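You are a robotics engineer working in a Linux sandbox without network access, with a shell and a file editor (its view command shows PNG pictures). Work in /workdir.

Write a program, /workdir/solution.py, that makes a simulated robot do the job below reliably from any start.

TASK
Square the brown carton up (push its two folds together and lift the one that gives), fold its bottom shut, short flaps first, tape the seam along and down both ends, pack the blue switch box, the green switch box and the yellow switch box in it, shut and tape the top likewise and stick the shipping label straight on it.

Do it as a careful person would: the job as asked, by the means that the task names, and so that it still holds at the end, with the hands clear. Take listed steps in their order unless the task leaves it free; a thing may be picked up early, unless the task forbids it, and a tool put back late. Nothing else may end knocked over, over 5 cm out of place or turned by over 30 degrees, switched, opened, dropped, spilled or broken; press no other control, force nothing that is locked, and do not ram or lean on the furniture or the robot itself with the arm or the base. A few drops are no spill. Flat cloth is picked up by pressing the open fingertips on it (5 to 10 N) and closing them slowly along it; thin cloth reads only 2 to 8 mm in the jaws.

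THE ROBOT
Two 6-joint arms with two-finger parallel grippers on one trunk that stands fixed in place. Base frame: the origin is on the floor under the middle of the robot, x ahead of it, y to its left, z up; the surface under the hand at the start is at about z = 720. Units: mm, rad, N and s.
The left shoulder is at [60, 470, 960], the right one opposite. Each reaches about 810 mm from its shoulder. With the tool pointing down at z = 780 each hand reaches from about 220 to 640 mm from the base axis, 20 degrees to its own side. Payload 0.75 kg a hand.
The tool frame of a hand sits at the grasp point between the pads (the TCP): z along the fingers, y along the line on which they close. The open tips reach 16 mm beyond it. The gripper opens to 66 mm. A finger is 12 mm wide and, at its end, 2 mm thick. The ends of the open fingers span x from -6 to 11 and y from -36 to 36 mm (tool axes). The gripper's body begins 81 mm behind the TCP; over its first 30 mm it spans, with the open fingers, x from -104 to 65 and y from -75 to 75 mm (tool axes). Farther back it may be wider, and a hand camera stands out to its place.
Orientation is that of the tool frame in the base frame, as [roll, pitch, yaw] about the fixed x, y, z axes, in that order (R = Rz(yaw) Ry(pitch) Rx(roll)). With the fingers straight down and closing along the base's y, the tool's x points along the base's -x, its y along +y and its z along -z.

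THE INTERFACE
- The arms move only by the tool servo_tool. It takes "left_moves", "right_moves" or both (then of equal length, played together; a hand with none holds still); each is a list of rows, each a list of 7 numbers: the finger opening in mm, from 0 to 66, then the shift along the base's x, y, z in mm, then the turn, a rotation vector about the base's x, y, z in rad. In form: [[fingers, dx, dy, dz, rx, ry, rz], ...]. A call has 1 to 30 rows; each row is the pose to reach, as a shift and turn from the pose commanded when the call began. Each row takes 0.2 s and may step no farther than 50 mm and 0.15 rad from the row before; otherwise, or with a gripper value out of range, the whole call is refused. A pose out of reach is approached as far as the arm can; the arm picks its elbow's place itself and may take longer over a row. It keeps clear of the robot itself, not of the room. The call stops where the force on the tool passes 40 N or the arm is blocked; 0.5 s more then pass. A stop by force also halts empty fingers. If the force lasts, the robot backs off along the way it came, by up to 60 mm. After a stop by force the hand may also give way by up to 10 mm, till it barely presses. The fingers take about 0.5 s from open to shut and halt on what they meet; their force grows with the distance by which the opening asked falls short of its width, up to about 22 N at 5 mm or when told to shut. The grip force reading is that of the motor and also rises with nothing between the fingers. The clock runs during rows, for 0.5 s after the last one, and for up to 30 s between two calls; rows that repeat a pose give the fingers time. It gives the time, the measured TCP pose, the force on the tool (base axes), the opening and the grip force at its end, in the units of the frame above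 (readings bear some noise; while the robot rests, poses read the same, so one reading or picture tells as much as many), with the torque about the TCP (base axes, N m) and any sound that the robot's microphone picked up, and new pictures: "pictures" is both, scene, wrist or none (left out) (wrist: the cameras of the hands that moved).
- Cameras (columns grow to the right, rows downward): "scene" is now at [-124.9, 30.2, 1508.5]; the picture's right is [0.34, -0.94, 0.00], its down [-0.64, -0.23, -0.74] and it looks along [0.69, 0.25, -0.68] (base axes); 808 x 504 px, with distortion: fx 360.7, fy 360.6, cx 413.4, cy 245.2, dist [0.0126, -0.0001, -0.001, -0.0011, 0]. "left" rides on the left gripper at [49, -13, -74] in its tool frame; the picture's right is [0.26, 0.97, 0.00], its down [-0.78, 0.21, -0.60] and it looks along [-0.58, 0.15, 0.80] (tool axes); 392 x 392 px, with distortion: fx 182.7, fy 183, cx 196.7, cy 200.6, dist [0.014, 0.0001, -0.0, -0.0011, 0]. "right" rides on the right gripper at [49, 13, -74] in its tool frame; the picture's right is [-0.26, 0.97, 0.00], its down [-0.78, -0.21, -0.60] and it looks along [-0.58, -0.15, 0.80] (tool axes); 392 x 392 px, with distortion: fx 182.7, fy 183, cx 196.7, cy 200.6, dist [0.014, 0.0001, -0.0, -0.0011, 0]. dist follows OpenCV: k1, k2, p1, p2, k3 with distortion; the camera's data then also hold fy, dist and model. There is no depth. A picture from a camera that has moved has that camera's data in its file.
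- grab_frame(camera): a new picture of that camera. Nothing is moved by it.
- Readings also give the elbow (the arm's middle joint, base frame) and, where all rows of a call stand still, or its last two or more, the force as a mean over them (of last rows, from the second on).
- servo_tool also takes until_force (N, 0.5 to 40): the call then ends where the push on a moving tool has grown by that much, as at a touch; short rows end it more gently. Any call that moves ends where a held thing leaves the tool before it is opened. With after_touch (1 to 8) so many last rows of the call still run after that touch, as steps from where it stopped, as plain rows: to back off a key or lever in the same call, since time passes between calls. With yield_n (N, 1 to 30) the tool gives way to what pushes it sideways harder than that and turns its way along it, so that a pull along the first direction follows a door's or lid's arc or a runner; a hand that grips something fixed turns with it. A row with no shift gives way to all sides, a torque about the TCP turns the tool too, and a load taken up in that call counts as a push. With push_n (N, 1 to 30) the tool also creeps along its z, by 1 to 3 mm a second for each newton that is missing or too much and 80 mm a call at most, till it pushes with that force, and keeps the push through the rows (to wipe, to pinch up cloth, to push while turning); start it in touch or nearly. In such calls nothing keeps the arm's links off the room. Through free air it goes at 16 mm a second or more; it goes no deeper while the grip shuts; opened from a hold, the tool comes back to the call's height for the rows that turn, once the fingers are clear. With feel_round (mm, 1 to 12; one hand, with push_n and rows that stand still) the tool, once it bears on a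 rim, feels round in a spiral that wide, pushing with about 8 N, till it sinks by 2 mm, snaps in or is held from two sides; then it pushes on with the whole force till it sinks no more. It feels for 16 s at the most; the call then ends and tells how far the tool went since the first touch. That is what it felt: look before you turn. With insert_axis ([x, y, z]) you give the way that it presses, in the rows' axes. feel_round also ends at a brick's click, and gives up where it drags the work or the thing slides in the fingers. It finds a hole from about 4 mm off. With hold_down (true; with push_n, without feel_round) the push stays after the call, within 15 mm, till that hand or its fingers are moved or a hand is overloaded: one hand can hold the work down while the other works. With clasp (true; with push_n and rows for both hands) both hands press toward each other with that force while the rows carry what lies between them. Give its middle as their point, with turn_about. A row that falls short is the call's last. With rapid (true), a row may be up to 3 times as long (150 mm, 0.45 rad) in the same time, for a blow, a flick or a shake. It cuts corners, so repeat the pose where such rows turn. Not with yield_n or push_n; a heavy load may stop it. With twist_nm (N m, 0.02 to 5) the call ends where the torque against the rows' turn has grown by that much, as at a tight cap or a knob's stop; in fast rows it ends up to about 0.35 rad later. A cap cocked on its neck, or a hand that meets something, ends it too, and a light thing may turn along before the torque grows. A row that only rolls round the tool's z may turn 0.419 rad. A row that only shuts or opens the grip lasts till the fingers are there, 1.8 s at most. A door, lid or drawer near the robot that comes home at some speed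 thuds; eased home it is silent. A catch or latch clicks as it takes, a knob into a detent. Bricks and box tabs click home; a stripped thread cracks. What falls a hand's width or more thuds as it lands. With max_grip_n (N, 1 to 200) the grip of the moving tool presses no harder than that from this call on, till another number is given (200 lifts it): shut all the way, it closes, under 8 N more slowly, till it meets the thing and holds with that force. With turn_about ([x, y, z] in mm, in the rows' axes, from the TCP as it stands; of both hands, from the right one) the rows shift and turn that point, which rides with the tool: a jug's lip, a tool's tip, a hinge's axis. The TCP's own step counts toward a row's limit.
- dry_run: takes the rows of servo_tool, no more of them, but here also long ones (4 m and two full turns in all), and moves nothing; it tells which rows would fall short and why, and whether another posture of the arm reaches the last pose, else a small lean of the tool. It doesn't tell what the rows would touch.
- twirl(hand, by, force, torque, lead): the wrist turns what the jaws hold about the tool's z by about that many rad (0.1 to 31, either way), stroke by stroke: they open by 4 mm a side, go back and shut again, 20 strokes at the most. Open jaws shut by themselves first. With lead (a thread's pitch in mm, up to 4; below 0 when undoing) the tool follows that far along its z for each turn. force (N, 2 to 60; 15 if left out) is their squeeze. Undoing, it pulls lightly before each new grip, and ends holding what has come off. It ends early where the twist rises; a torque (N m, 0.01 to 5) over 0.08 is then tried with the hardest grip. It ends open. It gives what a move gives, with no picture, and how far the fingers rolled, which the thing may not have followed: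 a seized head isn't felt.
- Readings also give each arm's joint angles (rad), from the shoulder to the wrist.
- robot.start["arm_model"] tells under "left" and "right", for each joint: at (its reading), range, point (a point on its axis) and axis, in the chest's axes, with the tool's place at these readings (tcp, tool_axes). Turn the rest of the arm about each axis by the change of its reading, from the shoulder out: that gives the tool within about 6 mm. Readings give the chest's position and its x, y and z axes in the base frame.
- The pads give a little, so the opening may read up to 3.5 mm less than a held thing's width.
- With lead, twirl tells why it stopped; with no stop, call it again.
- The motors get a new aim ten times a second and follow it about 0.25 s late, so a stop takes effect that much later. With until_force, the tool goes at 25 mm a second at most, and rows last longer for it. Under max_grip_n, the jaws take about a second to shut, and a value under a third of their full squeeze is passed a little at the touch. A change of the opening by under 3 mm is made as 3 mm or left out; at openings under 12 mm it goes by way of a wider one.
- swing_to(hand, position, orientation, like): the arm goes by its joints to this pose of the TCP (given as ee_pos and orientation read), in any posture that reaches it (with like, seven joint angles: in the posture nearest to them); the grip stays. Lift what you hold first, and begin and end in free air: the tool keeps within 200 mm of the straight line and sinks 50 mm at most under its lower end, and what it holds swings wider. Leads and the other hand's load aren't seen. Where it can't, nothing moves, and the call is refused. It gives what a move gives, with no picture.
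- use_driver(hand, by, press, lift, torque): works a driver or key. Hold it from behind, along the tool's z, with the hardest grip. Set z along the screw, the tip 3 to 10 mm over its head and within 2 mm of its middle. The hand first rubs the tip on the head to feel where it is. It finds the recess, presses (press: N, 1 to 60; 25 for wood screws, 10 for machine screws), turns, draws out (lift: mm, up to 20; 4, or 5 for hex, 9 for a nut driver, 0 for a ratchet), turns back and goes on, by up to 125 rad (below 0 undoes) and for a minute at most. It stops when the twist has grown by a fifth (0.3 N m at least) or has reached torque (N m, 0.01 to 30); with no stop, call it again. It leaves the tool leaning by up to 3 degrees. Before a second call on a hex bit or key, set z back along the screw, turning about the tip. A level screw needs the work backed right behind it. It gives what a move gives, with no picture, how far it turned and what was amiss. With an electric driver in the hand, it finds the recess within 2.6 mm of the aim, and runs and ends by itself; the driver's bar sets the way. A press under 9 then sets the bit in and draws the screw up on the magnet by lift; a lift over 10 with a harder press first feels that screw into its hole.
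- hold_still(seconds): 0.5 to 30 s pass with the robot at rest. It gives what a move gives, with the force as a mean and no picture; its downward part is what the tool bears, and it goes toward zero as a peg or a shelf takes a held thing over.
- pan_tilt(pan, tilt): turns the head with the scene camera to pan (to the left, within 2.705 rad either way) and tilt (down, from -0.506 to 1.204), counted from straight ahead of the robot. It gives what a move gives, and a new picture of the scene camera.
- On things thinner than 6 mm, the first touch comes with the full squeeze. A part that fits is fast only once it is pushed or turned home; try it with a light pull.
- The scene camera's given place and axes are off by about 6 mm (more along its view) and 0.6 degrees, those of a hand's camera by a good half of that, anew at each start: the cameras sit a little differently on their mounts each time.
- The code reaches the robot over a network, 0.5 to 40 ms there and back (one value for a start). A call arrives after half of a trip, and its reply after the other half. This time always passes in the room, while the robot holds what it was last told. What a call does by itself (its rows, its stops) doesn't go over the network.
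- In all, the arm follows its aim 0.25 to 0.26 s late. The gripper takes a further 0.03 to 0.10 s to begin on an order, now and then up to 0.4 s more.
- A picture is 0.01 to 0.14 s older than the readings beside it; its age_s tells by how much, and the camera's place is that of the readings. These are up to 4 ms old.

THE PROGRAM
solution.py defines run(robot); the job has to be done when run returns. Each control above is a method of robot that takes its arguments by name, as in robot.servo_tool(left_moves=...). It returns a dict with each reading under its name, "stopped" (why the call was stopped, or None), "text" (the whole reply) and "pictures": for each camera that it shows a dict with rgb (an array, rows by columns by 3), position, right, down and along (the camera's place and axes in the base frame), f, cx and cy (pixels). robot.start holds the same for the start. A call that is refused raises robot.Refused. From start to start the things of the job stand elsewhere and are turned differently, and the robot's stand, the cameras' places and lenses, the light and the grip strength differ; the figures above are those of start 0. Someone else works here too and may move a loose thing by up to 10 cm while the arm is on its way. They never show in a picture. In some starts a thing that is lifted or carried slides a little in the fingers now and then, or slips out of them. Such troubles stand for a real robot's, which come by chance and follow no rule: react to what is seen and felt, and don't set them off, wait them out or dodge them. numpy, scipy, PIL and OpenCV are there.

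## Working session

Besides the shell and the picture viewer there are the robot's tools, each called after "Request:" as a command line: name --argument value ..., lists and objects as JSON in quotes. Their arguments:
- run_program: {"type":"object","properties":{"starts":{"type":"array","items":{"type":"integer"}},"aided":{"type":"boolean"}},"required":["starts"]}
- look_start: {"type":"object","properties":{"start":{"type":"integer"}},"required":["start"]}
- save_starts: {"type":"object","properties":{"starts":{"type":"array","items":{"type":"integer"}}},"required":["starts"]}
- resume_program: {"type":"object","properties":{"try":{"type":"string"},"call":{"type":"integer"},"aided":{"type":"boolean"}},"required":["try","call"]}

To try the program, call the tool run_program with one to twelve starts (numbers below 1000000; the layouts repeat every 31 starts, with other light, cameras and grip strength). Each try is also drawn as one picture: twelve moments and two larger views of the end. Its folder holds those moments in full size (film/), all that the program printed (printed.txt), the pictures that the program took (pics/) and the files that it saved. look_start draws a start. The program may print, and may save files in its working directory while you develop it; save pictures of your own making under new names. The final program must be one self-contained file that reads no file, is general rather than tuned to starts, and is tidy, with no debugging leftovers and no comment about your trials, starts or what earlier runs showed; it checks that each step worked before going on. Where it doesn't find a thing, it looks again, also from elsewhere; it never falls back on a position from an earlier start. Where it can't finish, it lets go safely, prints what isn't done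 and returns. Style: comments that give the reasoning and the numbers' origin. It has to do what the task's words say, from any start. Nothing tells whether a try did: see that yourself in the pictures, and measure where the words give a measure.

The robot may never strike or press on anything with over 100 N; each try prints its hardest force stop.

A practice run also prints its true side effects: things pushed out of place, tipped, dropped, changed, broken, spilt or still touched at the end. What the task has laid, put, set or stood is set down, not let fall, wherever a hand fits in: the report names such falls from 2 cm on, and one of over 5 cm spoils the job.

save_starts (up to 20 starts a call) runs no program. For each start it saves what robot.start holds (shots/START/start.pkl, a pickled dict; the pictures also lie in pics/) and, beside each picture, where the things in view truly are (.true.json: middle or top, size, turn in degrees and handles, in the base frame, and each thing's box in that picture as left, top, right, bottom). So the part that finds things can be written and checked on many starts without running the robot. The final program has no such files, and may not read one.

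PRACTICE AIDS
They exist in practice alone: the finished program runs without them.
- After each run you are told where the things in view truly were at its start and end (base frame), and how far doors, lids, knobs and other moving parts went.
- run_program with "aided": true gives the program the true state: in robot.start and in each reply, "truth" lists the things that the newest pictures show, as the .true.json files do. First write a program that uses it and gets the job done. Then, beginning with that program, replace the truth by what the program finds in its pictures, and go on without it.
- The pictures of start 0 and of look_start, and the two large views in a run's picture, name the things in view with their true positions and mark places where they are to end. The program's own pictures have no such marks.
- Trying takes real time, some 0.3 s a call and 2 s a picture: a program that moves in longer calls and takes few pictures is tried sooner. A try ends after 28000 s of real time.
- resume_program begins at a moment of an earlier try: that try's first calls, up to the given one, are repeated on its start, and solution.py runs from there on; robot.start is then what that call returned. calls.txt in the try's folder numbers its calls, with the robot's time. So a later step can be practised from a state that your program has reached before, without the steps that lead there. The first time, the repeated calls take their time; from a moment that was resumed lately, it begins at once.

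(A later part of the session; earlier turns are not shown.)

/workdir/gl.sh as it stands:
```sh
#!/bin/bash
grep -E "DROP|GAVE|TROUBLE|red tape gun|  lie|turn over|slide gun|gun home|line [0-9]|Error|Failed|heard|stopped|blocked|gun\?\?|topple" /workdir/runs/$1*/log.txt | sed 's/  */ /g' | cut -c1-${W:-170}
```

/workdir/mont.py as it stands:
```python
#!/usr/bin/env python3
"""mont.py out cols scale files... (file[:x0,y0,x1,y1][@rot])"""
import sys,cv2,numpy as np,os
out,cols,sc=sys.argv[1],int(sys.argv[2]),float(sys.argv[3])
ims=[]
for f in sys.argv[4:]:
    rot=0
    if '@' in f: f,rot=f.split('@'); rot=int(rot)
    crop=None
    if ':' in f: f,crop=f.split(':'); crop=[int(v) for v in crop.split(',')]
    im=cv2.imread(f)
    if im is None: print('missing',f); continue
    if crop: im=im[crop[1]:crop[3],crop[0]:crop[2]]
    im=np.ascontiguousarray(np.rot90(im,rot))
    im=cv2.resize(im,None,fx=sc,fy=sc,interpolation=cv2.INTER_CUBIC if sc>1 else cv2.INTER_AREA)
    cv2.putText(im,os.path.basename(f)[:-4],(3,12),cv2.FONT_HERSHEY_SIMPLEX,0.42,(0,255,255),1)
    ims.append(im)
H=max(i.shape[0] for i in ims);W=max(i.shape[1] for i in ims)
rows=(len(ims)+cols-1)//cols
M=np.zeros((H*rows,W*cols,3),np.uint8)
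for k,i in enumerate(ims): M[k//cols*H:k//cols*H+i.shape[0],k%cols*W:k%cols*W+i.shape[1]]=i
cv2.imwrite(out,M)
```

Request:
run_program --starts '[117,118,119,120,121,122,123,124,129,134,135,127]' --aided true

```text
start 117: the program ran to its end; ended at 973 s after 546 calls; force stops 0; side effects: none; picture: runs/099_start117/film.png
truly, at the start (base frame, mm): brown carton middle [378.0, -200.0, 722.0], turned -90.0 degrees; blue switch box middle [373.0, -35.0, 743.0], turned 2.0 degrees; brown carton inside top [333.0, -200.0, 803.0], turned -90.0 degrees; green switch box middle [379.0, 51.0, 743.0], turned -1.0 degrees; yellow switch box middle [340.0, 120.0, 743.0], turned 2.0 degrees; shipping label middle [533.0, 50.0, 795.0], turned -90.0 degrees; brown carton back wall middle [378.0, -360.0, 731.0], turned to 178.0 degrees (shut 90.0, open 0.0); brown carton back top flap middle [469.0, -360.0, 731.0], turned to 0.0 degrees (shut 90.0, open 0.0); brown carton back bottom flap middle [287.0, -360.0, 731.0], turned to 0.0 degrees (shut 90.0, open 0.0); brown carton front top flap middle [469.0, -200.0, 722.0], turned to 0.0 degrees (shut 90.0, open 0.0); brown carton left wall middle [378.0, -170.0, 728.0], turned to 2.0 degrees (shut 90.0, open 0.0); brown carton left top flap middle [465.0, -170.0, 728.0], turned to 0.0 degrees (shut 90.0, open 0.0); brown carton front bottom flap middle [287.0, -200.0, 722.0], turned to 0.0 degrees (shut 90.0, open 0.0); label feeder middle [559.0, 50.0, 757.0], turned -90.0 degrees; brown carton left bottom flap middle [291.0, -170.0, 728.0], turned to 0.0 degrees (shut 90.0, open 0.0); red tape gun middle [412.0, -588.0, 749.0], turned 6.0 degrees
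truly, at the end (base frame, mm): shipping label middle [364.0, -211.0, 825.0], turned -160.0 degrees; red tape gun middle [420.0, -588.0, 749.0], turned 9.0 degrees; brown carton right top flap middle [428.0, -259.0, 819.0], turned to 90.0 degrees (shut 90.0, open 0.0); brown carton right wall middle [442.0, -297.0, 772.0], turned to 91.5 degrees (shut 90.0, open 0.0); brown carton back top flap middle [361.0, -207.0, 823.0], turned to 90.3 degrees (shut 90.0, open 0.0)
truly, parts that move: brown carton back wall turns from 90 (shut) to 0 (open) degrees: 178 at the start, 45 to 178 on the way, 88.5 at the end; brown carton back top flap turns from 90 (shut) to 0 (open) degrees: 0 at the start, -0.8 to 90.3 on the way, 90.3 at the end; brown carton back bottom flap turns from 90 (shut) to 0 (open) degrees: 0 at the start, -23.7 to 90.3 on the way, 90 at the end; brown carton front top flap turns from 90 (shut) to 0 (open) degrees: 0 at the start, -21.9 to 90.3 on the way, 90.2 at the end; brown carton left wall turns from 90 (shut) to 0 (open) degrees: 2 at the start, 2 to 135 on the way, 91.5 at the end; brown carton left top flap turns from 90 (shut) to 0 (open) degrees: 0 at the start, 0 to 104 on the way, 90 at the end; brown carton front bottom flap turns from 90 (shut) to 0 (open) degrees: 0 at the start, -1.1 to 90.3 on the way, 90 at the end; brown carton left bottom flap turns from 90 (shut) to 0 (open) degrees: 0 at the start, 0 to 103.6 on the way, 89.7 at the end

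start 118: the program ran to its end; ended at 942 s after 529 calls; force stops 0; side effects: none; picture: runs/099_start118/film.png
truly, at the start (base frame, mm): brown carton middle [468.0, -86.0, 722.0], turned -75.0 degrees; blue switch box middle [409.0, 110.0, 743.0], turned -174.0 degrees; brown carton inside top [425.0, -97.0, 803.0], turned -75.0 degrees; green switch box middle [377.0, 215.0, 743.0], turned 3.0 degrees; yellow switch box middle [419.0, 296.0, 743.0], turned -177.0 degrees; shipping label middle [654.0, 110.0, 795.0], turned -79.0 degrees; brown carton left bottom flap middle [376.0, -79.0, 728.0], turned to 0.0 degrees (shut 90.0, open 0.0); brown carton front bottom flap middle [380.0, -109.0, 722.0], turned to 0.0 degrees (shut 90.0, open 0.0); brown carton left wall middle [460.0, -57.0, 728.0], turned to 2.0 degrees (shut 90.0, open 0.0); brown carton back bottom flap middle [422.0, -264.0, 731.0], turned to 0.0 degrees (shut 90.0, open 0.0); brown carton back wall middle [510.0, -240.0, 731.0], turned to 178.0 degrees (shut 90.0, open 0.0); brown carton left top flap middle [545.0, -34.0, 728.0], turned to 0.0 degrees (shut 90.0, open 0.0); brown carton front top flap middle [556.0, -62.0, 722.0], turned to 0.0 degrees (shut 90.0, open 0.0); brown carton back top flap middle [598.0, -216.0, 731.0], turned to 0.0 degrees (shut 90.0, open 0.0); label feeder middle [680.0, 115.0, 757.0], turned -79.0 degrees
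truly, at the end (base frame, mm): brown carton middle [484.0, -148.0, 772.0], turned -65.0 degrees; shipping label middle [448.0, -165.0, 825.0], turned -153.0 degrees; brown carton right wall middle [456.0, -282.0, 772.0], turned to 91.3 degrees (shut 90.0, open 0.0); brown carton back top flap middle [371.0, -196.0, 823.0], turned to 90.1 degrees (shut 90.0, open 0.0); red tape gun middle [562.0, -445.0, 749.0], turned -10.0 degrees
truly, parts that move: brown carton left bottom flap turns from 90 (shut) to 0 (open) degrees: 0 at the start, 0 to 104.3 on the way, 89.7 at the end; brown carton front bottom flap turns from 90 (shut) to 0 (open) degrees: 0 at the start, -0.7 to 90.3 on the way, 90 at the end; brown carton left wall turns from 90 (shut) to 0 (open) degrees: 2 at the start, 2 to 135 on the way, 91.3 at the end; brown carton back bottom flap turns from 90 (shut) to 0 (open) degrees: 0 at the start, -24.5 to 90.3 on the way, 90 at the end; brown carton back wall turns from 90 (shut) to 0 (open) degrees: 178 at the start, 45 to 178 on the way, 88.7 at the end; brown carton left top flap turns from 90 (shut) to 0 (open) degrees: 0 at the start, 0 to 104.3 on the way, 90 at the end; brown carton front top flap turns from 90 (shut) to 0 (open) degrees: 0 at the start, -24 to 90.3 on the way, 90.3 at the end; brown carton back top flap turns from 90 (shut) to 0 (open) degrees: 0 at the start, -1.1 to 90.3 on the way, 90.1 at the end

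start 119: the program ran to its end; ended at 998 s after 565 calls; force stops 0; side effects: none; picture: runs/099_start119/film.png
truly, at the start (base frame, mm): brown carton middle [441.0, -38.0, 722.0], turned -92.0 degrees; blue switch box middle [385.0, 123.0, 743.0], turned 2.0 degrees; brown carton inside top [397.0, -37.0, 803.0], turned -92.0 degrees; green switch box middle [330.0, 205.0, 743.0], turned 0.0 degrees; yellow switch box middle [469.0, 224.0, 743.0], turned -20.0 degrees; shipping label middle [636.0, 151.0, 795.0], turned -61.0 degrees; brown carton front bottom flap middle [350.0, -35.0, 722.0], turned to 0.0 degrees (shut 90.0, open 0.0); brown carton left bottom flap middle [355.0, -5.0, 728.0], turned to 0.0 degrees (shut 90.0, open 0.0); brown carton back bottom flap middle [346.0, -195.0, 731.0], turned to 0.0 degrees (shut 90.0, open 0.0); brown carton left wall middle [442.0, -8.0, 728.0], turned to 2.0 degrees (shut 90.0, open 0.0); brown carton back wall middle [437.0, -198.0, 731.0], turned to 178.0 degrees (shut 90.0, open 0.0); brown carton left top flap middle [530.0, -10.0, 728.0], turned to 0.0 degrees (shut 90.0, open 0.0); brown carton front top flap middle [533.0, -40.0, 722.0], turned to 0.0 degrees (shut 90.0, open 0.0); brown carton back top flap middle [529.0, -200.0, 731.0], turned to 0.0 degrees (shut 90.0, open 0.0); label feeder middle [658.0, 163.0, 757.0], turned -61.0 degrees
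truly, at the end (base frame, mm): brown carton middle [488.0, -173.0, 772.0], turned -67.0 degrees; shipping label middle [447.0, -189.0, 825.0], turned -155.0 degrees; red tape gun middle [463.0, -466.0, 749.0], turned -9.0 degrees; brown carton right top flap middle [440.0, -268.0, 819.0], turned to 90.0 degrees (shut 90.0, open 0.0); brown carton right wall middle [455.0, -306.0, 772.0], turned to 91.4 degrees (shut 90.0, open 0.0); brown carton back top flap middle [373.0, -217.0, 823.0], turned to 90.1 degrees (shut 90.0, open 0.0)
truly, parts that move: brown carton front bottom flap turns from 90 (shut) to 0 (open) degrees: 0 at the start, -1.5 to 90.3 on the way, 90 at the end; brown carton left bottom flap turns from 90 (shut) to 0 (open) degrees: 0 at the start, 0 to 103.7 on the way, 89.7 at the end; brown carton back bottom flap turns from 90 (shut) to 0 (open) degrees: 0 at the start, -22.9 to 90.3 on the way, 90 at the end; brown carton left wall turns from 90 (shut) to 0 (open) degrees: 2 at the start, 2 to 135 on the way, 91.4 at the end; brown carton back wall turns from 90 (shut) to 0 (open) degrees: 178 at the start, 45 to 178 on the way, 88.6 at the end; brown carton left top flap turns from 90 (shut) to 0 (open) degrees: 0 at the start, 0 to 102.4 on the way, 90 at the end; brown carton front top flap turns from 90 (shut) to 0 (open) degrees: 0 at the start, -13.6 to 90.3 on the way, 90.3 at the end; brown carton back top flap turns from 90 (shut) to 0 (open) degrees: 0 at the start, -1.5 to 90.3 on the way, 90.1 at the end

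start 120: the program ran to its end; ended at 992 s after 534 calls; force stops 0; side effects: none; picture: runs/099_start120/film.png
truly, at the start (base frame, mm): brown carton middle [434.0, -159.0, 722.0], turned -97.0 degrees; blue switch box middle [376.0, 0.0, 743.0], turned -171.0 degrees; brown carton inside top [390.0, -154.0, 803.0], turned -97.0 degrees; green switch box middle [452.0, 116.0, 743.0], turned 156.0 degrees; yellow switch box middle [315.0, 151.0, 743.0], turned -92.0 degrees; shipping label middle [583.0, 50.0, 795.0], turned -96.0 degrees; brown carton left bottom flap middle [351.0, -118.0, 728.0], turned to 0.0 degrees (shut 90.0, open 0.0); brown carton front bottom flap middle [344.0, -148.0, 722.0], turned to 0.0 degrees (shut 90.0, open 0.0); brown carton left wall middle [438.0, -129.0, 728.0], turned to 2.0 degrees (shut 90.0, open 0.0); label feeder middle [609.0, 47.0, 757.0], turned -96.0 degrees; brown carton back bottom flap middle [323.0, -306.0, 731.0], turned to 0.0 degrees (shut 90.0, open 0.0); brown carton back wall middle [414.0, -318.0, 731.0], turned to 178.0 degrees (shut 90.0, open 0.0); brown carton left top flap middle [525.0, -140.0, 728.0], turned to 0.0 degrees (shut 90.0, open 0.0); brown carton front top flap middle [525.0, -171.0, 722.0], turned to 0.0 degrees (shut 90.0, open 0.0); brown carton back top flap middle [505.0, -329.0, 731.0], turned to 0.0 degrees (shut 90.0, open 0.0)
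truly, at the end (base frame, mm): brown carton middle [477.0, -154.0, 772.0], turned -66.0 degrees; shipping label middle [367.0, -202.0, 825.0], turned -157.0 degrees; brown carton right top flap middle [432.0, -250.0, 819.0], turned to 90.0 degrees (shut 90.0, open 0.0); red tape gun middle [544.0, -568.0, 749.0], turned -3.0 degrees; brown carton right wall middle [447.0, -288.0, 772.0], turned to 91.4 degrees (shut 90.0, open 0.0); brown carton back top flap middle [363.0, -200.0, 823.0], turned to 90.3 degrees (shut 90.0, open 0.0)
truly, parts that move: brown carton left bottom flap turns from 90 (shut) to 0 (open) degrees: 0 at the start, 0 to 103.6 on the way, 89.7 at the end; brown carton front bottom flap turns from 90 (shut) to 0 (open) degrees: 0 at the start, -1.5 to 90.3 on the way, 90 at the end; brown carton left wall turns from 90 (shut) to 0 (open) degrees: 2 at the start, 2 to 135 on the way, 91.4 at the end; brown carton back bottom flap turns from 90 (shut) to 0 (open) degrees: 0 at the start, -22.5 to 90.3 on the way, 90 at the end; brown carton back wall turns from 90 (shut) to 0 (open) degrees: 178 at the start, 45 to 178 on the way, 88.6 at the end; brown carton left top flap turns from 90 (shut) to 0 (open) degrees: 0 at the start, 0 to 104.1 on the way, 90 at the end; brown carton front top flap turns from 90 (shut) to 0 (open) degrees: 0 at the start, -19 to 90.3 on the way, 90.2 at the end; brown carton back top flap turns from 90 (shut) to 0 (open) degrees: 0 at the start, -2.3 to 90.3 on the way, 90.3 at the end

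start 121: the program ran to its end; ended at 975 s after 539 calls; force stops 0; side effects: none; picture: runs/099_start121/film.png
truly, at the start (base frame, mm): brown carton middle [323.0, -179.0, 722.0], turned -65.0 degrees; blue switch box middle [381.0, 8.0, 743.0], turned 3.0 degrees; brown carton inside top [283.0, -198.0, 803.0], turned -65.0 degrees; green switch box middle [293.0, 126.0, 743.0], turned 77.0 degrees; yellow switch box middle [433.0, 181.0, 743.0], turned 12.0 degrees; shipping label middle [508.0, 45.0, 795.0], turned -101.0 degrees; brown carton left wall middle [311.0, -152.0, 728.0], turned to 2.0 degrees (shut 90.0, open 0.0); brown carton left top flap middle [390.0, -115.0, 728.0], turned to 0.0 degrees (shut 90.0, open 0.0); brown carton left bottom flap middle [231.0, -189.0, 728.0], turned to 0.0 degrees (shut 90.0, open 0.0); brown carton front top flap middle [406.0, -141.0, 722.0], turned to 0.0 degrees (shut 90.0, open 0.0); brown carton front bottom flap middle [240.0, -218.0, 722.0], turned to 0.0 degrees (shut 90.0, open 0.0); label feeder middle [533.0, 40.0, 757.0], turned -101.0 degrees; brown carton back wall middle [390.0, -324.0, 731.0], turned to 178.0 degrees (shut 90.0, open 0.0); brown carton back top flap middle [473.0, -286.0, 731.0], turned to 0.0 degrees (shut 90.0, open 0.0); brown carton back bottom flap middle [307.0, -363.0, 731.0], turned to 0.0 degrees (shut 90.0, open 0.0)
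truly, at the end (base frame, mm): brown carton middle [496.0, -171.0, 772.0], turned -69.0 degrees; shipping label middle [461.0, -192.0, 825.0], turned -158.0 degrees; red tape gun middle [419.0, -541.0, 749.0], turned 16.0 degrees; brown carton right top flap middle [445.0, -268.0, 819.0], turned to 89.9 degrees (shut 90.0, open 0.0); brown carton right wall middle [460.0, -306.0, 772.0], turned to 89.1 degrees (shut 90.0, open 0.0); brown carton back top flap middle [382.0, -217.0, 823.0], turned to 90.1 degrees (shut 90.0, open 0.0); brown carton back wall middle [344.0, -231.0, 772.0], turned to 90.9 degrees (shut 90.0, open 0.0)
truly, parts that move: brown carton left wall turns from 90 (shut) to 0 (open) degrees: 2 at the start, 2 to 135 on the way, 89.1 at the end; brown carton left top flap turns from 90 (shut) to 0 (open) degrees: 0 at the start, 0 to 102.8 on the way, 89.9 at the end; brown carton left bottom flap turns from 90 (shut) to 0 (open) degrees: 0 at the start, 0 to 103.5 on the way, 89.7 at the end; brown carton front top flap turns from 90 (shut) to 0 (open) degrees: 0 at the start, -22.4 to 90.3 on the way, 90.2 at the end; brown carton front bottom flap turns from 90 (shut) to 0 (open) degrees: 0 at the start, -1.5 to 90.3 on the way, 90 at the end; brown carton back wall turns from 90 (shut) to 0 (open) degrees: 178 at the start, 45 to 178 on the way, 90.9 at the end; brown carton back top flap turns from 90 (shut) to 0 (open) degrees: 0 at the start, -2.3 to 90.3 on the way, 90.1 at the end; brown carton back bottom flap turns from 90 (shut) to 0 (open) degrees: 0 at the start, -24.2 to 90.3 on the way, 90 at the end

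start 122: the program ran to its end; ended at 850 s after 546 calls; force stops 0; side effects: none; picture: runs/099_start122/film.png
truly, at the start (base frame, mm): blue switch box middle [383.0, 28.0, 743.0], turned -2.0 degrees; brown carton inside top [334.0, -202.0, 803.0], turned -1.0 degrees; green switch box middle [392.0, 104.0, 743.0], turned 0.0 degrees; yellow switch box middle [375.0, 195.0, 743.0], turned 1.0 degrees; shipping label middle [562.0, 115.0, 795.0], turned -118.0 degrees; brown carton left top flap middle [307.0, -69.0, 728.0], turned to 0.0 degrees (shut 90.0, open 0.0); brown carton front top flap middle [337.0, -66.0, 722.0], turned to 0.0 degrees (shut 90.0, open 0.0); brown carton left wall middle [305.0, -157.0, 728.0], turned to 2.0 degrees (shut 90.0, open 0.0); label feeder middle [585.0, 103.0, 757.0], turned -118.0 degrees; brown carton back top flap middle [497.0, -70.0, 731.0], turned to 0.0 degrees (shut 90.0, open 0.0); brown carton left bottom flap middle [303.0, -244.0, 728.0], turned to 0.0 degrees (shut 90.0, open 0.0); brown carton front bottom flap middle [333.0, -249.0, 722.0], turned to 0.0 degrees (shut 90.0, open 0.0); brown carton back wall middle [495.0, -161.0, 731.0], turned to 178.0 degrees (shut 90.0, open 0.0); brown carton back bottom flap middle [493.0, -252.0, 731.0], turned to 0.0 degrees (shut 90.0, open 0.0)
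truly, at the end (base frame, mm): brown carton middle [331.0, -241.0, 851.0], turned -68.0 degrees; blue switch box middle [575.0, -383.0, 743.0], turned 39.0 degrees; green switch box middle [392.0, 104.0, 743.0], turned 0.0 degrees; yellow switch box middle [375.0, 195.0, 743.0], turned 1.0 degrees; shipping label middle [562.0, 115.0, 795.0], turned -118.0 degrees; brown carton right bottom flap middle [433.0, -277.0, 900.0], turned to 87.8 degrees (shut 90.0, open 0.0); brown carton right wall middle [448.0, -314.0, 851.0], turned to 90.5 degrees (shut 90.0, open 0.0); brown carton front bottom flap middle [361.0, -230.0, 927.0], turned to 52.4 degrees (shut 90.0, open 0.0); brown carton right top flap middle [448.0, -314.0, 764.0], turned to 0.0 degrees (shut 90.0, open 0.0); brown carton back bottom flap middle [452.0, -191.0, 927.0], turned to 52.5 degrees (shut 90.0, open 0.0)
truly, parts that move: brown carton left top flap turns from 90 (shut) to 0 (open) degrees: 0 at the start, 0 to 0.4 on the way, 0.2 at the end; brown carton front top flap turns from 90 (shut) to 0 (open) degrees: 0 at the start, 0 to 2.9 on the way, 1 at the end; brown carton left wall turns from 90 (shut) to 0 (open) degrees: 2 at the start, 2 to 135 on the way, 90.5 at the end; brown carton back top flap turns from 90 (shut) to 0 (open) degrees: 0 at the start, 0 to 4.9 on the way, 0.6 at the end; brown carton left bottom flap turns from 90 (shut) to 0 (open) degrees: 0 at the start, 0 to 102.9 on the way, 87.8 at the end; brown carton front bottom flap turns from 90 (shut) to 0 (open) degrees: 0 at the start, -1.7 to 90.3 on the way, 52.4 at the end; brown carton back wall turns from 90 (shut) to 0 (open) degrees: 178 at the start, 45 to 178 on the way, 89.5 at the end; brown carton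 back bottom flap turns from 90 (shut) to 0 (open) degrees: 0 at the start, -23.7 to 90.3 on the way, 52.5 at the end
Stopped, because the tape gun lies out of reach.  Not done: taping the bottom, turning the carton over, packing the boxes, folding the top shut, taping the top, sticking the label on.

start 123: the program ran to its end; ended at 1142 s after 662 calls; force stops 0; side effects: none; picture: runs/099_start123/film.png
truly, at the start (base frame, mm): brown carton middle [404.0, -63.0, 722.0], turned -112.0 degrees; blue switch box middle [381.0, 121.0, 743.0], turned -1.0 degrees; brown carton inside top [362.0, -47.0, 803.0], turned -112.0 degrees; green switch box middle [350.0, 199.0, 743.0], turned 179.0 degrees; yellow switch box middle [372.0, 292.0, 743.0], turned 9.0 degrees; shipping label middle [604.0, 99.0, 795.0], turned -77.0 degrees; brown carton left bottom flap middle [334.0, -3.0, 728.0], turned to 0.0 degrees (shut 90.0, open 0.0); brown carton left wall middle [415.0, -35.0, 728.0], turned to 2.0 degrees (shut 90.0, open 0.0); brown carton front bottom flap middle [319.0, -29.0, 722.0], turned to 0.0 degrees (shut 90.0, open 0.0); brown carton left top flap middle [496.0, -68.0, 728.0], turned to 0.0 degrees (shut 90.0, open 0.0); brown carton back bottom flap middle [259.0, -178.0, 731.0], turned to 0.0 degrees (shut 90.0, open 0.0); brown carton back wall middle [344.0, -212.0, 731.0], turned to 178.0 degrees (shut 90.0, open 0.0); brown carton front top flap middle [489.0, -98.0, 722.0], turned to 0.0 degrees (shut 90.0, open 0.0); brown carton back top flap middle [429.0, -246.0, 731.0], turned to 0.0 degrees (shut 90.0, open 0.0); label feeder middle [629.0, 105.0, 757.0], turned -77.0 degrees
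truly, at the end (base frame, mm): brown carton middle [468.0, -112.0, 772.0], turned -63.0 degrees; shipping label middle [429.0, -129.0, 825.0], turned -150.0 degrees; red tape gun middle [474.0, -470.0, 749.0], turned -6.0 degrees
truly, parts that move: brown carton left bottom flap turns from 90 (shut) to 0 (open) degrees: 0 at the start, 0 to 104.6 on the way, 89.7 at the end; brown carton left wall turns from 90 (shut) to 0 (open) degrees: 2 at the start, 2 to 135 on the way, 91.4 at the end; brown carton front bottom flap turns from 90 (shut) to 0 (open) degrees: 0 at the start, -1.6 to 90.3 on the way, 90 at the end; brown carton left top flap turns from 90 (shut) to 0 (open) degrees: 0 at the start, 0 to 101.9 on the way, 89.7 at the end; brown carton back bottom flap turns from 90 (shut) to 0 (open) degrees: 0 at the start, -23.7 to 90.3 on the way, 90 at the end; brown carton back wall turns from 90 (shut) to 0 (open) degrees: 178 at the start, 45 to 178 on the way, 88.6 at the end; brown carton front top flap turns from 90 (shut) to 0 (open) degrees: 0 at the start, -22.7 to 90.3 on the way, 90 at the end; brown carton back top flap turns from 90 (shut) to 0 (open) degrees: 0 at the start, -1.2 to 90.3 on the way, 89.8 at the end

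start 124: the program ran to its end; ended at 974 s after 564 calls; force stops 0; side effects: none; picture: runs/099_start124/film.png
truly, at the start (base frame, mm): brown carton middle [428.0, -100.0, 722.0], turned -90.0 degrees; blue switch box middle [423.0, 65.0, 743.0], turned 2.0 degrees; brown carton inside top [383.0, -100.0, 803.0], turned -90.0 degrees; green switch box middle [389.0, 148.0, 743.0], turned -177.0 degrees; yellow switch box middle [426.0, 221.0, 743.0], turned -176.0 degrees; shipping label middle [583.0, 150.0, 795.0], turned -90.0 degrees; brown carton left wall middle [428.0, -70.0, 728.0], turned to 2.0 degrees (shut 90.0, open 0.0); brown carton left bottom flap middle [341.0, -70.0, 728.0], turned to 0.0 degrees (shut 90.0, open 0.0); brown carton front bottom flap middle [337.0, -100.0, 722.0], turned to 0.0 degrees (shut 90.0, open 0.0); brown carton left top flap middle [515.0, -70.0, 728.0], turned to 0.0 degrees (shut 90.0, open 0.0); brown carton front top flap middle [519.0, -100.0, 722.0], turned to 0.0 degrees (shut 90.0, open 0.0); brown carton back wall middle [428.0, -260.0, 731.0], turned to 178.0 degrees (shut 90.0, open 0.0); brown carton back bottom flap middle [337.0, -260.0, 731.0], turned to 0.0 degrees (shut 90.0, open 0.0); label feeder middle [609.0, 150.0, 757.0], turned -90.0 degrees; brown carton back top flap middle [519.0, -260.0, 731.0], turned to 0.0 degrees (shut 90.0, open 0.0); red tape gun middle [462.0, -488.0, 749.0], turned 6.0 degrees
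truly, at the end (base frame, mm): brown carton middle [472.0, -152.0, 772.0], turned -67.0 degrees; yellow switch box middle [407.0, -178.0, 746.0], turned -157.0 degrees; shipping label middle [583.0, 150.0, 795.0], turned -90.0 degrees; red tape gun middle [451.0, -490.0, 749.0], turned 6.0 degrees; brown carton right top flap middle [425.0, -248.0, 819.0], turned to 90.0 degrees (shut 90.0, open 0.0); brown carton right wall middle [440.0, -286.0, 772.0], turned to 91.2 degrees (shut 90.0, open 0.0)
truly, parts that move: brown carton left wall turns from 90 (shut) to 0 (open) degrees: 2 at the start, 2 to 135 on the way, 91.2 at the end; brown carton left bottom flap turns from 90 (shut) to 0 (open) degrees: 0 at the start, 0 to 101.4 on the way, 89.7 at the end; brown carton front bottom flap turns from 90 (shut) to 0 (open) degrees: 0 at the start, -1.7 to 90.3 on the way, 90 at the end; brown carton left top flap turns from 90 (shut) to 0 (open) degrees: 0 at the start, 0 to 101.2 on the way, 90 at the end; brown carton front top flap turns from 90 (shut) to 0 (open) degrees: 0 at the start, -19.5 to 90.3 on the way, 90.3 at the end; brown carton back wall turns from 90 (shut) to 0 (open) degrees: 178 at the start, 45 to 178 on the way, 88.8 at the end; brown carton back bottom flap turns from 90 (shut) to 0 (open) degrees: 0 at the start, -23.3 to 90.3 on the way, 90 at the end; brown carton back top flap turns from 90 (shut) to 0 (open) degrees: 0 at the start, -2.1 to 90.3 on the way, 90.3 at the end
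Stopped, because it did not work.  Not done: taping the top, sticking the label on.

start 129: the program ran to its end; ended at 205 s after 75 calls; force stops 0; side effects: none; picture: runs/099_start129/film.png
truly, at the start (base frame, mm): brown carton middle [304.0, -234.0, 722.0], turned -70.0 degrees; blue switch box middle [323.0, -37.0, 743.0], turned -6.0 degrees; brown carton inside top [262.0, -249.0, 804.0], turned -70.0 degrees; green switch box middle [352.0, 57.0, 743.0], turned -9.0 degrees; yellow switch box middle [353.0, 150.0, 743.0], turned -1.0 degrees; shipping label middle [502.0, 14.0, 795.0], turned -119.0 degrees; brown carton back top flap middle [444.0, -353.0, 731.0], turned to 0.0 degrees (shut 90.0, open 0.0); brown carton back wall middle [358.0, -384.0, 731.0], turned to 178.0 degrees (shut 90.0, open 0.0); red tape gun middle [476.0, -518.0, 749.0], turned 13.0 degrees; brown carton front top flap middle [390.0, -203.0, 722.0], turned to 0.0 degrees (shut 90.0, open 0.0); brown carton left top flap middle [376.0, -176.0, 728.0], turned to 0.0 degrees (shut 90.0, open 0.0); brown carton back bottom flap middle [272.0, -415.0, 731.0], turned to 0.0 degrees (shut 90.0, open 0.0); brown carton left wall middle [294.0, -205.0, 728.0], turned to 2.0 degrees (shut 90.0, open 0.0); brown carton front bottom flap middle [218.0, -265.0, 722.0], turned to 0.0 degrees (shut 90.0, open 0.0); brown carton left bottom flap middle [212.0, -235.0, 728.0], turned to 0.0 degrees (shut 90.0, open 0.0); label feeder middle [525.0, 1.0, 757.0], turned -119.0 degrees
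truly, at the end (base frame, mm): brown carton middle [304.0, -234.0, 722.0], turned -70.0 degrees; blue switch box middle [323.0, -37.0, 743.0], turned -6.0 degrees; brown carton inside top [262.0, -249.0, 804.0], turned -70.0 degrees; green switch box middle [352.0, 57.0, 743.0], turned -9.0 degrees; yellow switch box middle [353.0, 150.0, 743.0], turned -1.0 degrees; shipping label middle [502.0, 14.0, 795.0], turned -119.0 degrees; brown carton back bottom flap middle [272.0, -415.0, 731.0], turned to 0.0 degrees (shut 90.0, open 0.0); red tape gun middle [476.0, -518.0, 749.0], turned 13.0 degrees; brown carton back wall middle [358.0, -384.0, 731.0], turned to 178.0 degrees (shut 90.0, open 0.0); brown carton back top flap middle [444.0, -353.0, 731.0], turned to 0.0 degrees (shut 90.0, open 0.0)
truly, parts that move: brown carton back top flap turns from 90 (shut) to 0 (open) degrees: 0 at the start, 0 to 0 on the way, 0 at the end; brown carton back wall turns from 90 (shut) to 0 (open) degrees: 178 at the start, 178 to 178 on the way, 178 at the end; brown carton front top flap turns from 90 (shut) to 0 (open) degrees: 0 at the start, 0 to 0 on the way, 0 at the end; brown carton left top flap turns from 90 (shut) to 0 (open) degrees: 0 at the start, 0 to 0 on the way, 0 at the end; brown carton back bottom flap turns from 90 (shut) to 0 (open) degrees: 0 at the start, 0 to 0 on the way, 0 at the end; brown carton left wall turns from 90 (shut) to 0 (open) degrees: 2 at the start, 2 to 2 on the way, 2 at the end; brown carton front bottom flap turns from 90 (shut) to 0 (open) degrees: 0 at the start, 0 to 0 on the way, 0 at the end; brown carton left bottom flap turns from 90 (shut) to 0 (open) degrees: 0 at the start, 0 to 0 on the way, 0 at the end
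Stopped, because there is no room to square the carton up.  Not done: squaring the carton up, standing it bottom up, folding the bottom shut, taping the bottom, turning the carton over, packing the boxes, folding the top shut, taping the top, sticking the label on.

start 134: the program ran to its end; ended at 1017 s after 561 calls; force stops 0; side effects: none; picture: runs/099_start134/film.png
truly, at the start (base frame, mm): brown carton middle [466.0, -136.0, 722.0], turned -93.0 degrees; blue switch box middle [438.0, 64.0, 743.0], turned -3.0 degrees; brown carton inside top [422.0, -133.0, 803.0], turned -93.0 degrees; green switch box middle [454.0, 155.0, 743.0], turned -8.0 degrees; yellow switch box middle [438.0, 232.0, 743.0], turned -1.0 degrees; shipping label middle [610.0, 188.0, 795.0], turned -112.0 degrees; brown carton left bottom flap middle [381.0, -101.0, 728.0], turned to 0.0 degrees (shut 90.0, open 0.0); brown carton front bottom flap middle [375.0, -131.0, 722.0], turned to 0.0 degrees (shut 90.0, open 0.0); brown carton left wall middle [468.0, -106.0, 728.0], turned to 2.0 degrees (shut 90.0, open 0.0); brown carton back bottom flap middle [366.0, -290.0, 731.0], turned to 0.0 degrees (shut 90.0, open 0.0); brown carton back wall middle [458.0, -296.0, 731.0], turned to 178.0 degrees (shut 90.0, open 0.0); brown carton left top flap middle [555.0, -111.0, 728.0], turned to 0.0 degrees (shut 90.0, open 0.0); brown carton front top flap middle [558.0, -141.0, 722.0], turned to 0.0 degrees (shut 90.0, open 0.0); brown carton back top flap middle [549.0, -301.0, 731.0], turned to 0.0 degrees (shut 90.0, open 0.0); label feeder middle [634.0, 178.0, 757.0], turned -112.0 degrees; red tape gun middle [427.0, -484.0, 749.0], turned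 8.0 degrees
truly, at the end (base frame, mm): brown carton middle [486.0, -156.0, 772.0], turned -67.0 degrees; shipping label middle [374.0, -204.0, 825.0], turned -156.0 degrees; red tape gun middle [431.0, -482.0, 749.0], turned 10.0 degrees; brown carton right top flap middle [438.0, -252.0, 819.0], turned to 90.0 degrees (shut 90.0, open 0.0); brown carton right wall middle [453.0, -290.0, 772.0], turned to 91.3 degrees (shut 90.0, open 0.0); brown carton back top flap middle [371.0, -201.0, 823.0], turned to 90.3 degrees (shut 90.0, open 0.0)
truly, parts that move: brown carton left bottom flap turns from 90 (shut) to 0 (open) degrees: 0 at the start, 0 to 102.8 on the way, 89.7 at the end; brown carton front bottom flap turns from 90 (shut) to 0 (open) degrees: 0 at the start, -1.8 to 90.3 on the way, 90 at the end; brown carton left wall turns from 90 (shut) to 0 (open) degrees: 2 at the start, 2 to 135 on the way, 91.3 at the end; brown carton back bottom flap turns from 90 (shut) to 0 (open) degrees: 0 at the start, -23.2 to 90.3 on the way, 90 at the end; brown carton back wall turns from 90 (shut) to 0 (open) degrees: 178 at the start, 45 to 178 on the way, 88.7 at the end; brown carton left top flap turns from 90 (shut) to 0 (open) degrees: 0 at the start, 0 to 101.3 on the way, 90 at the end; brown carton front top flap turns from 90 (shut) to 0 (open) degrees: 0 at the start, -19.5 to 90.3 on the way, 90.2 at the end; brown carton back top flap turns from 90 (shut) to 0 (open) degrees: 0 at the start, -1.3 to 90.3 on the way, 90.3 at the end

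start 135: the program ran to its end; ended at 1264 s after 762 calls; force stops 19, the hardest at 54 N; side effects: none; picture: runs/099_start135/film.png
truly, at the start (base frame, mm): blue switch box middle [439.0, 13.0, 743.0], turned 10.0 degrees; brown carton inside top [444.0, -153.0, 803.0], turned -119.0 degrees; green switch box middle [345.0, 145.0, 743.0], turned -9.0 degrees; yellow switch box middle [458.0, 154.0, 743.0], turned -88.0 degrees; shipping label middle [582.0, 130.0, 795.0], turned -108.0 degrees; brown carton back bottom flap middle [326.0, -270.0, 731.0], turned to 0.0 degrees (shut 90.0, open 0.0); brown carton front bottom flap middle [403.0, -130.0, 722.0], turned to 0.0 degrees (shut 90.0, open 0.0); brown carton left bottom flap middle [421.0, -106.0, 728.0], turned to 0.0 degrees (shut 90.0, open 0.0); brown carton back wall middle [406.0, -314.0, 731.0], turned to 178.0 degrees (shut 90.0, open 0.0); brown carton left wall middle [498.0, -148.0, 728.0], turned to 2.0 degrees (shut 90.0, open 0.0); brown carton back top flap middle [485.0, -359.0, 731.0], turned to 0.1 degrees (shut 90.0, open 0.0); brown carton front top flap middle [563.0, -219.0, 722.0], turned to 0.0 degrees (shut 90.0, open 0.0); brown carton left top flap middle [574.0, -191.0, 728.0], turned to 0.0 degrees (shut 90.0, open 0.0); label feeder middle [607.0, 122.0, 757.0], turned -108.0 degrees; red tape gun middle [588.0, -497.0, 749.0], turned 14.0 degrees
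truly, at the end (base frame, mm): brown carton middle [476.0, -166.0, 772.0], turned -71.0 degrees; blue switch box middle [379.0, -109.0, 750.0], turned -162.0 degrees; green switch box middle [439.0, -265.0, 750.0], turned -163.0 degrees; yellow switch box middle [484.0, 89.0, 743.0], turned -83.0 degrees; shipping label middle [583.0, 129.0, 795.0], turned -108.0 degrees; brown carton right top flap middle [436.0, -297.0, 860.0], turned to -0.0 degrees (shut 90.0, open 0.0); brown carton back top flap middle [321.0, -216.0, 864.0], turned to 0.7 degrees (shut 90.0, open 0.0); brown carton right wall middle [435.0, -297.0, 772.0], turned to 91.3 degrees (shut 90.0, open 0.0)
truly, parts that move: brown carton back bottom flap turns from 90 (shut) to 0 (open) degrees: 0 at the start, -23.7 to 90.3 on the way, 90 at the end; brown carton front bottom flap turns from 90 (shut) to 0 (open) degrees: 0 at the start, -0.9 to 90.3 on the way, 90.1 at the end; brown carton left bottom flap turns from 90 (shut) to 0 (open) degrees: 0 at the start, 0 to 103.5 on the way, 89.8 at the end; brown carton back wall turns from 90 (shut) to 0 (open) degrees: 178 at the start, 45 to 178 on the way, 88.7 at the end; brown carton left wall turns from 90 (shut) to 0 (open) degrees: 2 at the start, 2 to 135 on the way, 91.3 at the end; brown carton back top flap turns from 90 (shut) to 0 (open) degrees: 0.1 at the start, 0.1 to 4.2 on the way, 0.7 at the end; brown carton front top flap turns from 90 (shut) to 0 (open) degrees: 0 at the start, -19.3 to 8.4 on the way, -1.5 at the end; brown carton left top flap turns from 90 (shut) to 0 (open) degrees: 0 at the start, 0 to 0 on the way, 0 at the end
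Stopped, because a hand was stopped (stopped in row 4 (left hand): the force on the tool passed its limit at 48 N (the readings are from after the stop); the commanded pose is now the measured one).  Not done: packing the boxes, folding the top shut, taping the top, sticking the label on.

start 127: the program ran to its end; ended at 453 s after 281 calls; force stops 0; side effects: none; picture: runs/099_start127/film.png
truly, at the start (base frame, mm): brown carton middle [378.0, -200.0, 722.0], turned -90.0 degrees; blue switch box middle [373.0, -35.0, 743.0], turned 2.0 degrees; brown carton inside top [333.0, -200.0, 803.0], turned -90.0 degrees; green switch box middle [379.0, 51.0, 743.0], turned -1.0 degrees; yellow switch box middle [345.0, 143.0, 743.0], turned 27.0 degrees; shipping label middle [533.0, 50.0, 795.0], turned -90.0 degrees; brown carton left wall middle [378.0, -170.0, 728.0], turned to 2.0 degrees (shut 90.0, open 0.0); brown carton left bottom flap middle [291.0, -170.0, 728.0], turned to 0.0 degrees (shut 90.0, open 0.0); brown carton front bottom flap middle [287.0, -200.0, 722.0], turned to 0.0 degrees (shut 90.0, open 0.0); brown carton left top flap middle [466.0, -170.0, 728.0], turned to 0.0 degrees (shut 90.0, open 0.0); brown carton front top flap middle [469.0, -200.0, 722.0], turned to 0.0 degrees (shut 90.0, open 0.0); brown carton back wall middle [378.0, -360.0, 731.0], turned to 178.0 degrees (shut 90.0, open 0.0); brown carton back bottom flap middle [287.0, -360.0, 731.0], turned to 0.0 degrees (shut 90.0, open 0.0); brown carton back top flap middle [469.0, -360.0, 731.0], turned to 0.0 degrees (shut 90.0, open 0.0); label feeder middle [559.0, 50.0, 757.0], turned -90.0 degrees; red tape gun middle [412.0, -588.0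, 749.0], turned 6.0 degrees
truly, at the end (base frame, mm): brown carton middle [330.0, -245.0, 851.0], turned -67.0 degrees; blue switch box middle [590.0, -363.0, 743.0], turned 71.0 degrees; green switch box middle [379.0, 51.0, 743.0], turned -1.0 degrees; yellow switch box middle [345.0, 143.0, 743.0], turned 27.0 degrees; shipping label middle [533.0, 50.0, 795.0], turned -90.0 degrees; brown carton right bottom flap middle [432.0, -278.0, 900.0], turned to 88.0 degrees (shut 90.0, open 0.0); brown carton front bottom flap middle [360.0, -232.0, 927.0], turned to 52.6 degrees (shut 90.0, open 0.0); brown carton right wall middle [449.0, -315.0, 851.0], turned to 90.8 degrees (shut 90.0, open 0.0); brown carton right top flap middle [448.0, -315.0, 764.0], turned to -0.0 degrees (shut 90.0, open 0.0); brown carton back bottom flap middle [450.0, -192.0, 927.0], turned to 52.5 degrees (shut 90.0, open 0.0)
truly, parts that move: brown carton left wall turns from 90 (shut) to 0 (open) degrees: 2 at the start, 2 to 135 on the way, 90.8 at the end; brown carton left bottom flap turns from 90 (shut) to 0 (open) degrees: 0 at the start, 0 to 104.2 on the way, 88 at the end; brown carton front bottom flap turns from 90 (shut) to 0 (open) degrees: 0 at the start, -2.2 to 90.3 on the way, 52.6 at the end; brown carton left top flap turns from 90 (shut) to 0 (open) degrees: 0 at the start, 0 to 0 on the way, 0 at the end; brown carton front top flap turns from 90 (shut) to 0 (open) degrees: 0 at the start, -1.3 to 3.6 on the way, 0.6 at the end; brown carton back wall turns from 90 (shut) to 0 (open) degrees: 178 at the start, 45 to 178 on the way, 89.2 at the end; brown carton back bottom flap turns from 90 (shut) to 0 (open) degrees: 0 at the start, -23.2 to 90.3 on the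 way, 52.5 at the end; brown carton back top flap turns from 90 (shut) to 0 (open) degrees: 0 at the start, 0 to 5.4 on the way, 0.7 at the end
Stopped, because the tape gun lies out of reach.  Not done: taping the bottom, turning the carton over, packing the boxes, folding the top shut, taping the top, sticking the label on.
```

```bash
cd /workdir; for s in 122 127; do echo == $s; W=150 ./gl.sh 099_start$s | uniq | head -40; grep -n "STEP\|left the" runs/099_start$s/log.txt | cut -c1-150; done
```

```text
== 122
 !162 stopped in row 5 (right hand): the held thing left the tool; the commanded pose is now the measured one
 TROUBLE the right hand has lost what it held
 gun?? [ 492. -572. 0.] 1.05
 lie flat: 2943 [ 492. -584. -16.] upside down: 1136 [ 492. -584. 8.] on its roll: 1984 [ 488. -584. -4.] on its roller: 1549 [ 484. -584. -4.]
 !189 heard: thud, thud
 !189 stopped in row 6 (right hand): the held thing left the tool; the commanded pose is now the measured one
 TROUBLE the right hand has lost what it held
 gun?? [ 762. -416. 54.] 0.94
 lie flat: -387 [ 746. -424. 50.] upside down: 243 [ 778. -456. 58.] on its roll: -658 [ 746. -428. 58.] on its roller: -26 [ 722. -416. 78.]
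 TROUBLE the tape gun lies out of reach
 gun?? [ 762. -416. 54.] 0.94
 lie flat: -383 [ 746. -424. 50.] upside down: 249 [ 778. -456. 58.] on its roll: -646 [ 746. -428. 58.] on its roller: -20 [ 722. -416. 78.]
 TROUBLE the tape gun lies out of reach
 gun?? [ 762. -416. 54.] 0.94
 lie flat: -373 [ 746. -424. 50.] upside down: 260 [ 778. -456. 58.] on its roll: -641 [ 746. -428. 58.] on its roller: -26 [ 722. -420. 74.]
 TROUBLE the tape gun lies out of reach
 gun?? [ 762. -416. 54.] 0.93
 lie flat: -384 [ 746. -424. 50.] upside down: 254 [ 778. -456. 58.] on its roll: -652 [ 746. -428. 58.] on its roller: -28 [ 722. -420. 74.]
 TROUBLE the tape gun lies out of reach
 gun?? [ 762. -416. 54.] 0.94
 lie flat: -394 [ 746. -424. 50.] upside down: 241 [ 778. -456. 58.] on its roll: -665 [ 746. -428. 58.] on its roller: -40 [ 722. -420. 74.]
 TROUBLE the tape gun lies out of reach
 gun?? [ 762. -416. 54.] 0.94
 lie flat: -386 [ 746. -424. 50.] upside down: 251 [ 778. -456. 58.] on its roll: -649 [ 746. -428. 58.] on its roller: 1 [ 722. -412. 78.]
 TROUBLE the tape gun lies out of reach
 gun?? [ 762. -416. 54.] 0.93
 lie flat: -363 [ 734. -392. 62.] upside down: 245 [ 782. -456. 58.] on its roll: -648 [ 746. -428. 58.] on its roller: 12 [ 722. -416. 78.]
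 TROUBLE the tape gun lies out of reach
 gun?? [ 762. -416. 54.] 0.93
 lie flat: -379 [ 746. -424. 50.] upside down: 253 [ 778. -456. 58.] on its roll: -648 [ 746. -428. 58.] on its roller: -11 [ 722. -416. 78.]
 TROUBLE the tape gun lies out of reach
 gun?? [ 762. -416. 54.] 0.93
 lie flat: -349 [ 738. -388. 62.] upside down: 248 [ 778. -456. 58.] on its roll: -636 [ 746. -428. 58.] on its roller: 17 [ 722. -416. 78.]
 TROUBLE the tape gun lies out of reach
 gun?? [ 762. -422. 54.] 0.93
 lie flat: -365 [ 746. -426. 50.] upside down: 286 [ 782. -462. 54.] on its roll: -643 [ 746. -430. 58.] on its roller: 13 [ 722. -418. 74.]
 TROUBLE the tape gun lies out of reach
 gun?? [ 762. -422. 54.] 0.93
 lie flat: -331 [ 734. -390. 62.] upside down: 296 [ 786. -462. 54.] on its roll: -634 [ 746. -430. 58.] on its roller: 21 [ 722. -418. 74.]
 TROUBLE the tape gun lies out of reach
1:== STEP 0 finding the things call 0
8:== STEP 1 squaring the carton up call 44
86:== STEP 2 standing it bottom up call 106
101:== STEP 3 folding the bottom shut call 118
137:== STEP 4 taping the bottom call 153
147:   !162 stopped in row 5 (right hand): the held thing left the tool; the commanded pose is now the measured one
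175:   !189 stopped in row 6 (right hand): the held thing left the tool; the commanded pose is now the measured one
== 127
 !171 heard: thud
 !171 stopped in row 15 (right hand): the held thing left the tool; the commanded pose is now the measured one
 TROUBLE the right hand has lost what it held
 gun?? [ 762. -824. 342.] 0.64
 lie flat: 550 [ 722. -808. 318.] upside down: 447 [ 722. -832. 334.] on its roll: -664 [ 722. -856. 318.] on its roller: -773 [ 722. -784. 338.]
 TROUBLE the tape gun lies out of reach
GAVE UP the tape gun lies out of reach
 red tape gun 203 [642.0, -804.0, 769.0] 99.0 90
1:== STEP 0 finding the things call 0
8:== STEP 1 squaring the carton up call 44
95:== STEP 2 standing it bottom up call 113
110:== STEP 3 folding the bottom shut call 124
146:== STEP 4 taping the bottom call 159
161:   !171 stopped in row 15 (right hand): the held thing left the tool; the commanded pose is now the measured one
```

```bash
cd /workdir; sed -n 137,182p runs/099_start122/log.txt | grep -v "T#" | cut -c1-140; echo; sed -n 146,170p runs/099_start127/log.txt | grep -v "T#" | cut -c1-140; ls runs/099_start122/c19*png runs/099_start127/c17*png runs/099_start127/c18*png | tr '\n' ' ' | sed 's#runs/099_start##g'
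```

```text
== STEP 4 taping the bottom call 153
#155 take_gun.begin R 418 -587 857 e 2 -2 1 a0 F -1 0 0 w50 |  
   gun place [ 495.1 -585.7  341.1] [1.0, 1.0]
#158 epeat.take_gun R 419 -587 787 e 1 -0 1 a0 F 1 1 2 w50 |  
   gun place [ 495.8 -586.4  341.5] [1.0, 1.0]
#160 epeat.take_gun R 419 -588 736 e -0 0 -0 a0 F -0 0 2 w50 |  
#161 epeat.take_gun R 418 -588 735 e -0 0 -1 a1 F -1 0 3 w22 |  
   !162 stopped in row 5 (right hand): the held thing left the tool; the commanded pose is now the measured one
   TROUBLE the right hand has lost what it held
#163 ithdraw.let_go R 423 -590 809 e 1 -0 0 a0 F -1 -0 -2 w14 |  
#164 epeat.withdraw R 426 -591 828 e 4 -1 5 a1 F -0 -1 -2 w14 |  
#165 epeat.withdraw R 426 -591 844 e 4 -1 5 a1 F -1 0 -3 w14 |  
#166 epeat.withdraw R 426 -591 864 e 4 -1 5 a1 F -0 0 -2 w14 |  
   gun?? [ 492. -572.    0.] 1.05
#172 un_found.begin R 363 -552 955 e -1 -1 -0 a0 F -2 1 0 w66 |  
   lie flat: 2943 [ 492. -584.  -16.] upside down: 1136 [ 492. -584.    8.] on its roll: 1984 [ 488. -584.   -4.] on its roller: 1549 [ 484.
#175 take_gun.begin R 415 -589 854 e -0 -0 -2 a0 F -0 -0 0 w50 |  
   gun place [ 491.5 -581.9  -14.5] [1.0, 1.0]
#178 epeat.take_gun R 414 -589 786 e -1 0 -0 a1 F 1 -0 1 w50 |  
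   gun place [ 492.  -582.9  -14.2] [1.0, 1.0]
#180 epeat.take_gun R 413 -589 735 e -2 1 -1 a1 F -0 1 2 w50 |  
#181 epeat.take_gun R 415 -590 735 e -1 -0 -1 a0 F -1 1 3 w22 |  
#182 e_gun.back_off R 415 -591 938 e -1 -1 2 a0 F 0 -0 -7 w22 |  
#183 pass.hold_down L 379 -149 909 e -2 1 -0 a0 F 3 -3 8 w66 |  
      gun [ 0.7 -1.3  3.9  0.3] 55
      gun [-0.5  2.1  9.6 -0.4] 51
   !189 heard: thud, thud
   !189 stopped in row 6 (right hand): the held thing left the tool; the commanded pose is now the measured one
   TROUBLE the right hand has lost what it held
#190 ithdraw.let_go R 495 -540 1073 e 1 -0 1 a0 F 0 0 -2 w14 |  
#191 epeat.withdraw R 490 -540 1094 e 1 -0 8 a1 F -0 0 -2 w14 |  
#192 epeat.withdraw R 483 -539 1108 e -0 -0 8 a1 F 1 0 -2 w14 |  
#193 epeat.withdraw R 477 -538 1126 e 1 -0 7 a1 F -0 -0 -2 w14 |  
   gun?? [ 762. -416.   54.] 0.94

== STEP 4 taping the bottom call 159
#161 take_gun.begin R 389 -609 856 e 0 2 -0 a0 F -0 1 1 w50 |  
   gun place [ 454.4 -573.9    6.9] [1.0, 1.0]
#164 epeat.take_gun R 386 -609 787 e 1 -0 1 a0 F 1 -0 2 w50 |  
   gun place [ 455.3 -575.     6.8] [1.0, 1.0]
#166 epeat.take_gun R 385 -610 736 e -1 -1 0 a1 F 1 0 2 w50 |  
#167 epeat.take_gun R 385 -610 736 e -2 -1 -0 a0 F -1 0 3 w22 |  
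#168 e_gun.back_off R 386 -610 938 e -0 -0 2 a0 F 0 1 -6 w22 |  
#169 pass.hold_down L 383 -152 912 e -1 -1 3 a0 F 2 -3 13 w66 |  
      gun [ 1.7 -1.4  0.3  0.1] 62
   !171 heard: thud
   !171 stopped in row 15 (right hand): the held thing left the tool; the commanded pose is now the measured one
   TROUBLE the right hand has lost what it held
#172 ithdraw.let_go R 567 -652 998 e 1 2 0 a0 F -1 0 -2 w14 |  
#173 epeat.withdraw R 555 -648 1013 e 2 2 9 a1 F 4 -1 -1 w14 |  
#174 epeat.withdraw R 543 -646 1020 e 3 1 10 a1 F 3 -1 -1 w14 |  
#175 epeat.withdraw R 524 -642 1027 e 2 1 9 a1 F 3 -2 -1 w14 |  
   gun?? [ 762. -824.  342.] 0.64
#181 un_found.begin R 526 -709 850 e 1 2 1 a1 F -3 2 -0 w66 |  
122/c196_scene.png 122/c197_scene.png 127/c170_right.png 127/c178_scene.png 127/c179_scene.png 127/c182_right.png 
```

```bash
cd /workdir; python3 mont.py v/a.png 2 1.5 runs/099_start122/c197_scene.png:408,40,808,360 runs/099_start127/c179_scene.png:408,100,808,420 runs/099_start127/c182_right.png:0,0,392,392
```

```text
(no output)
```

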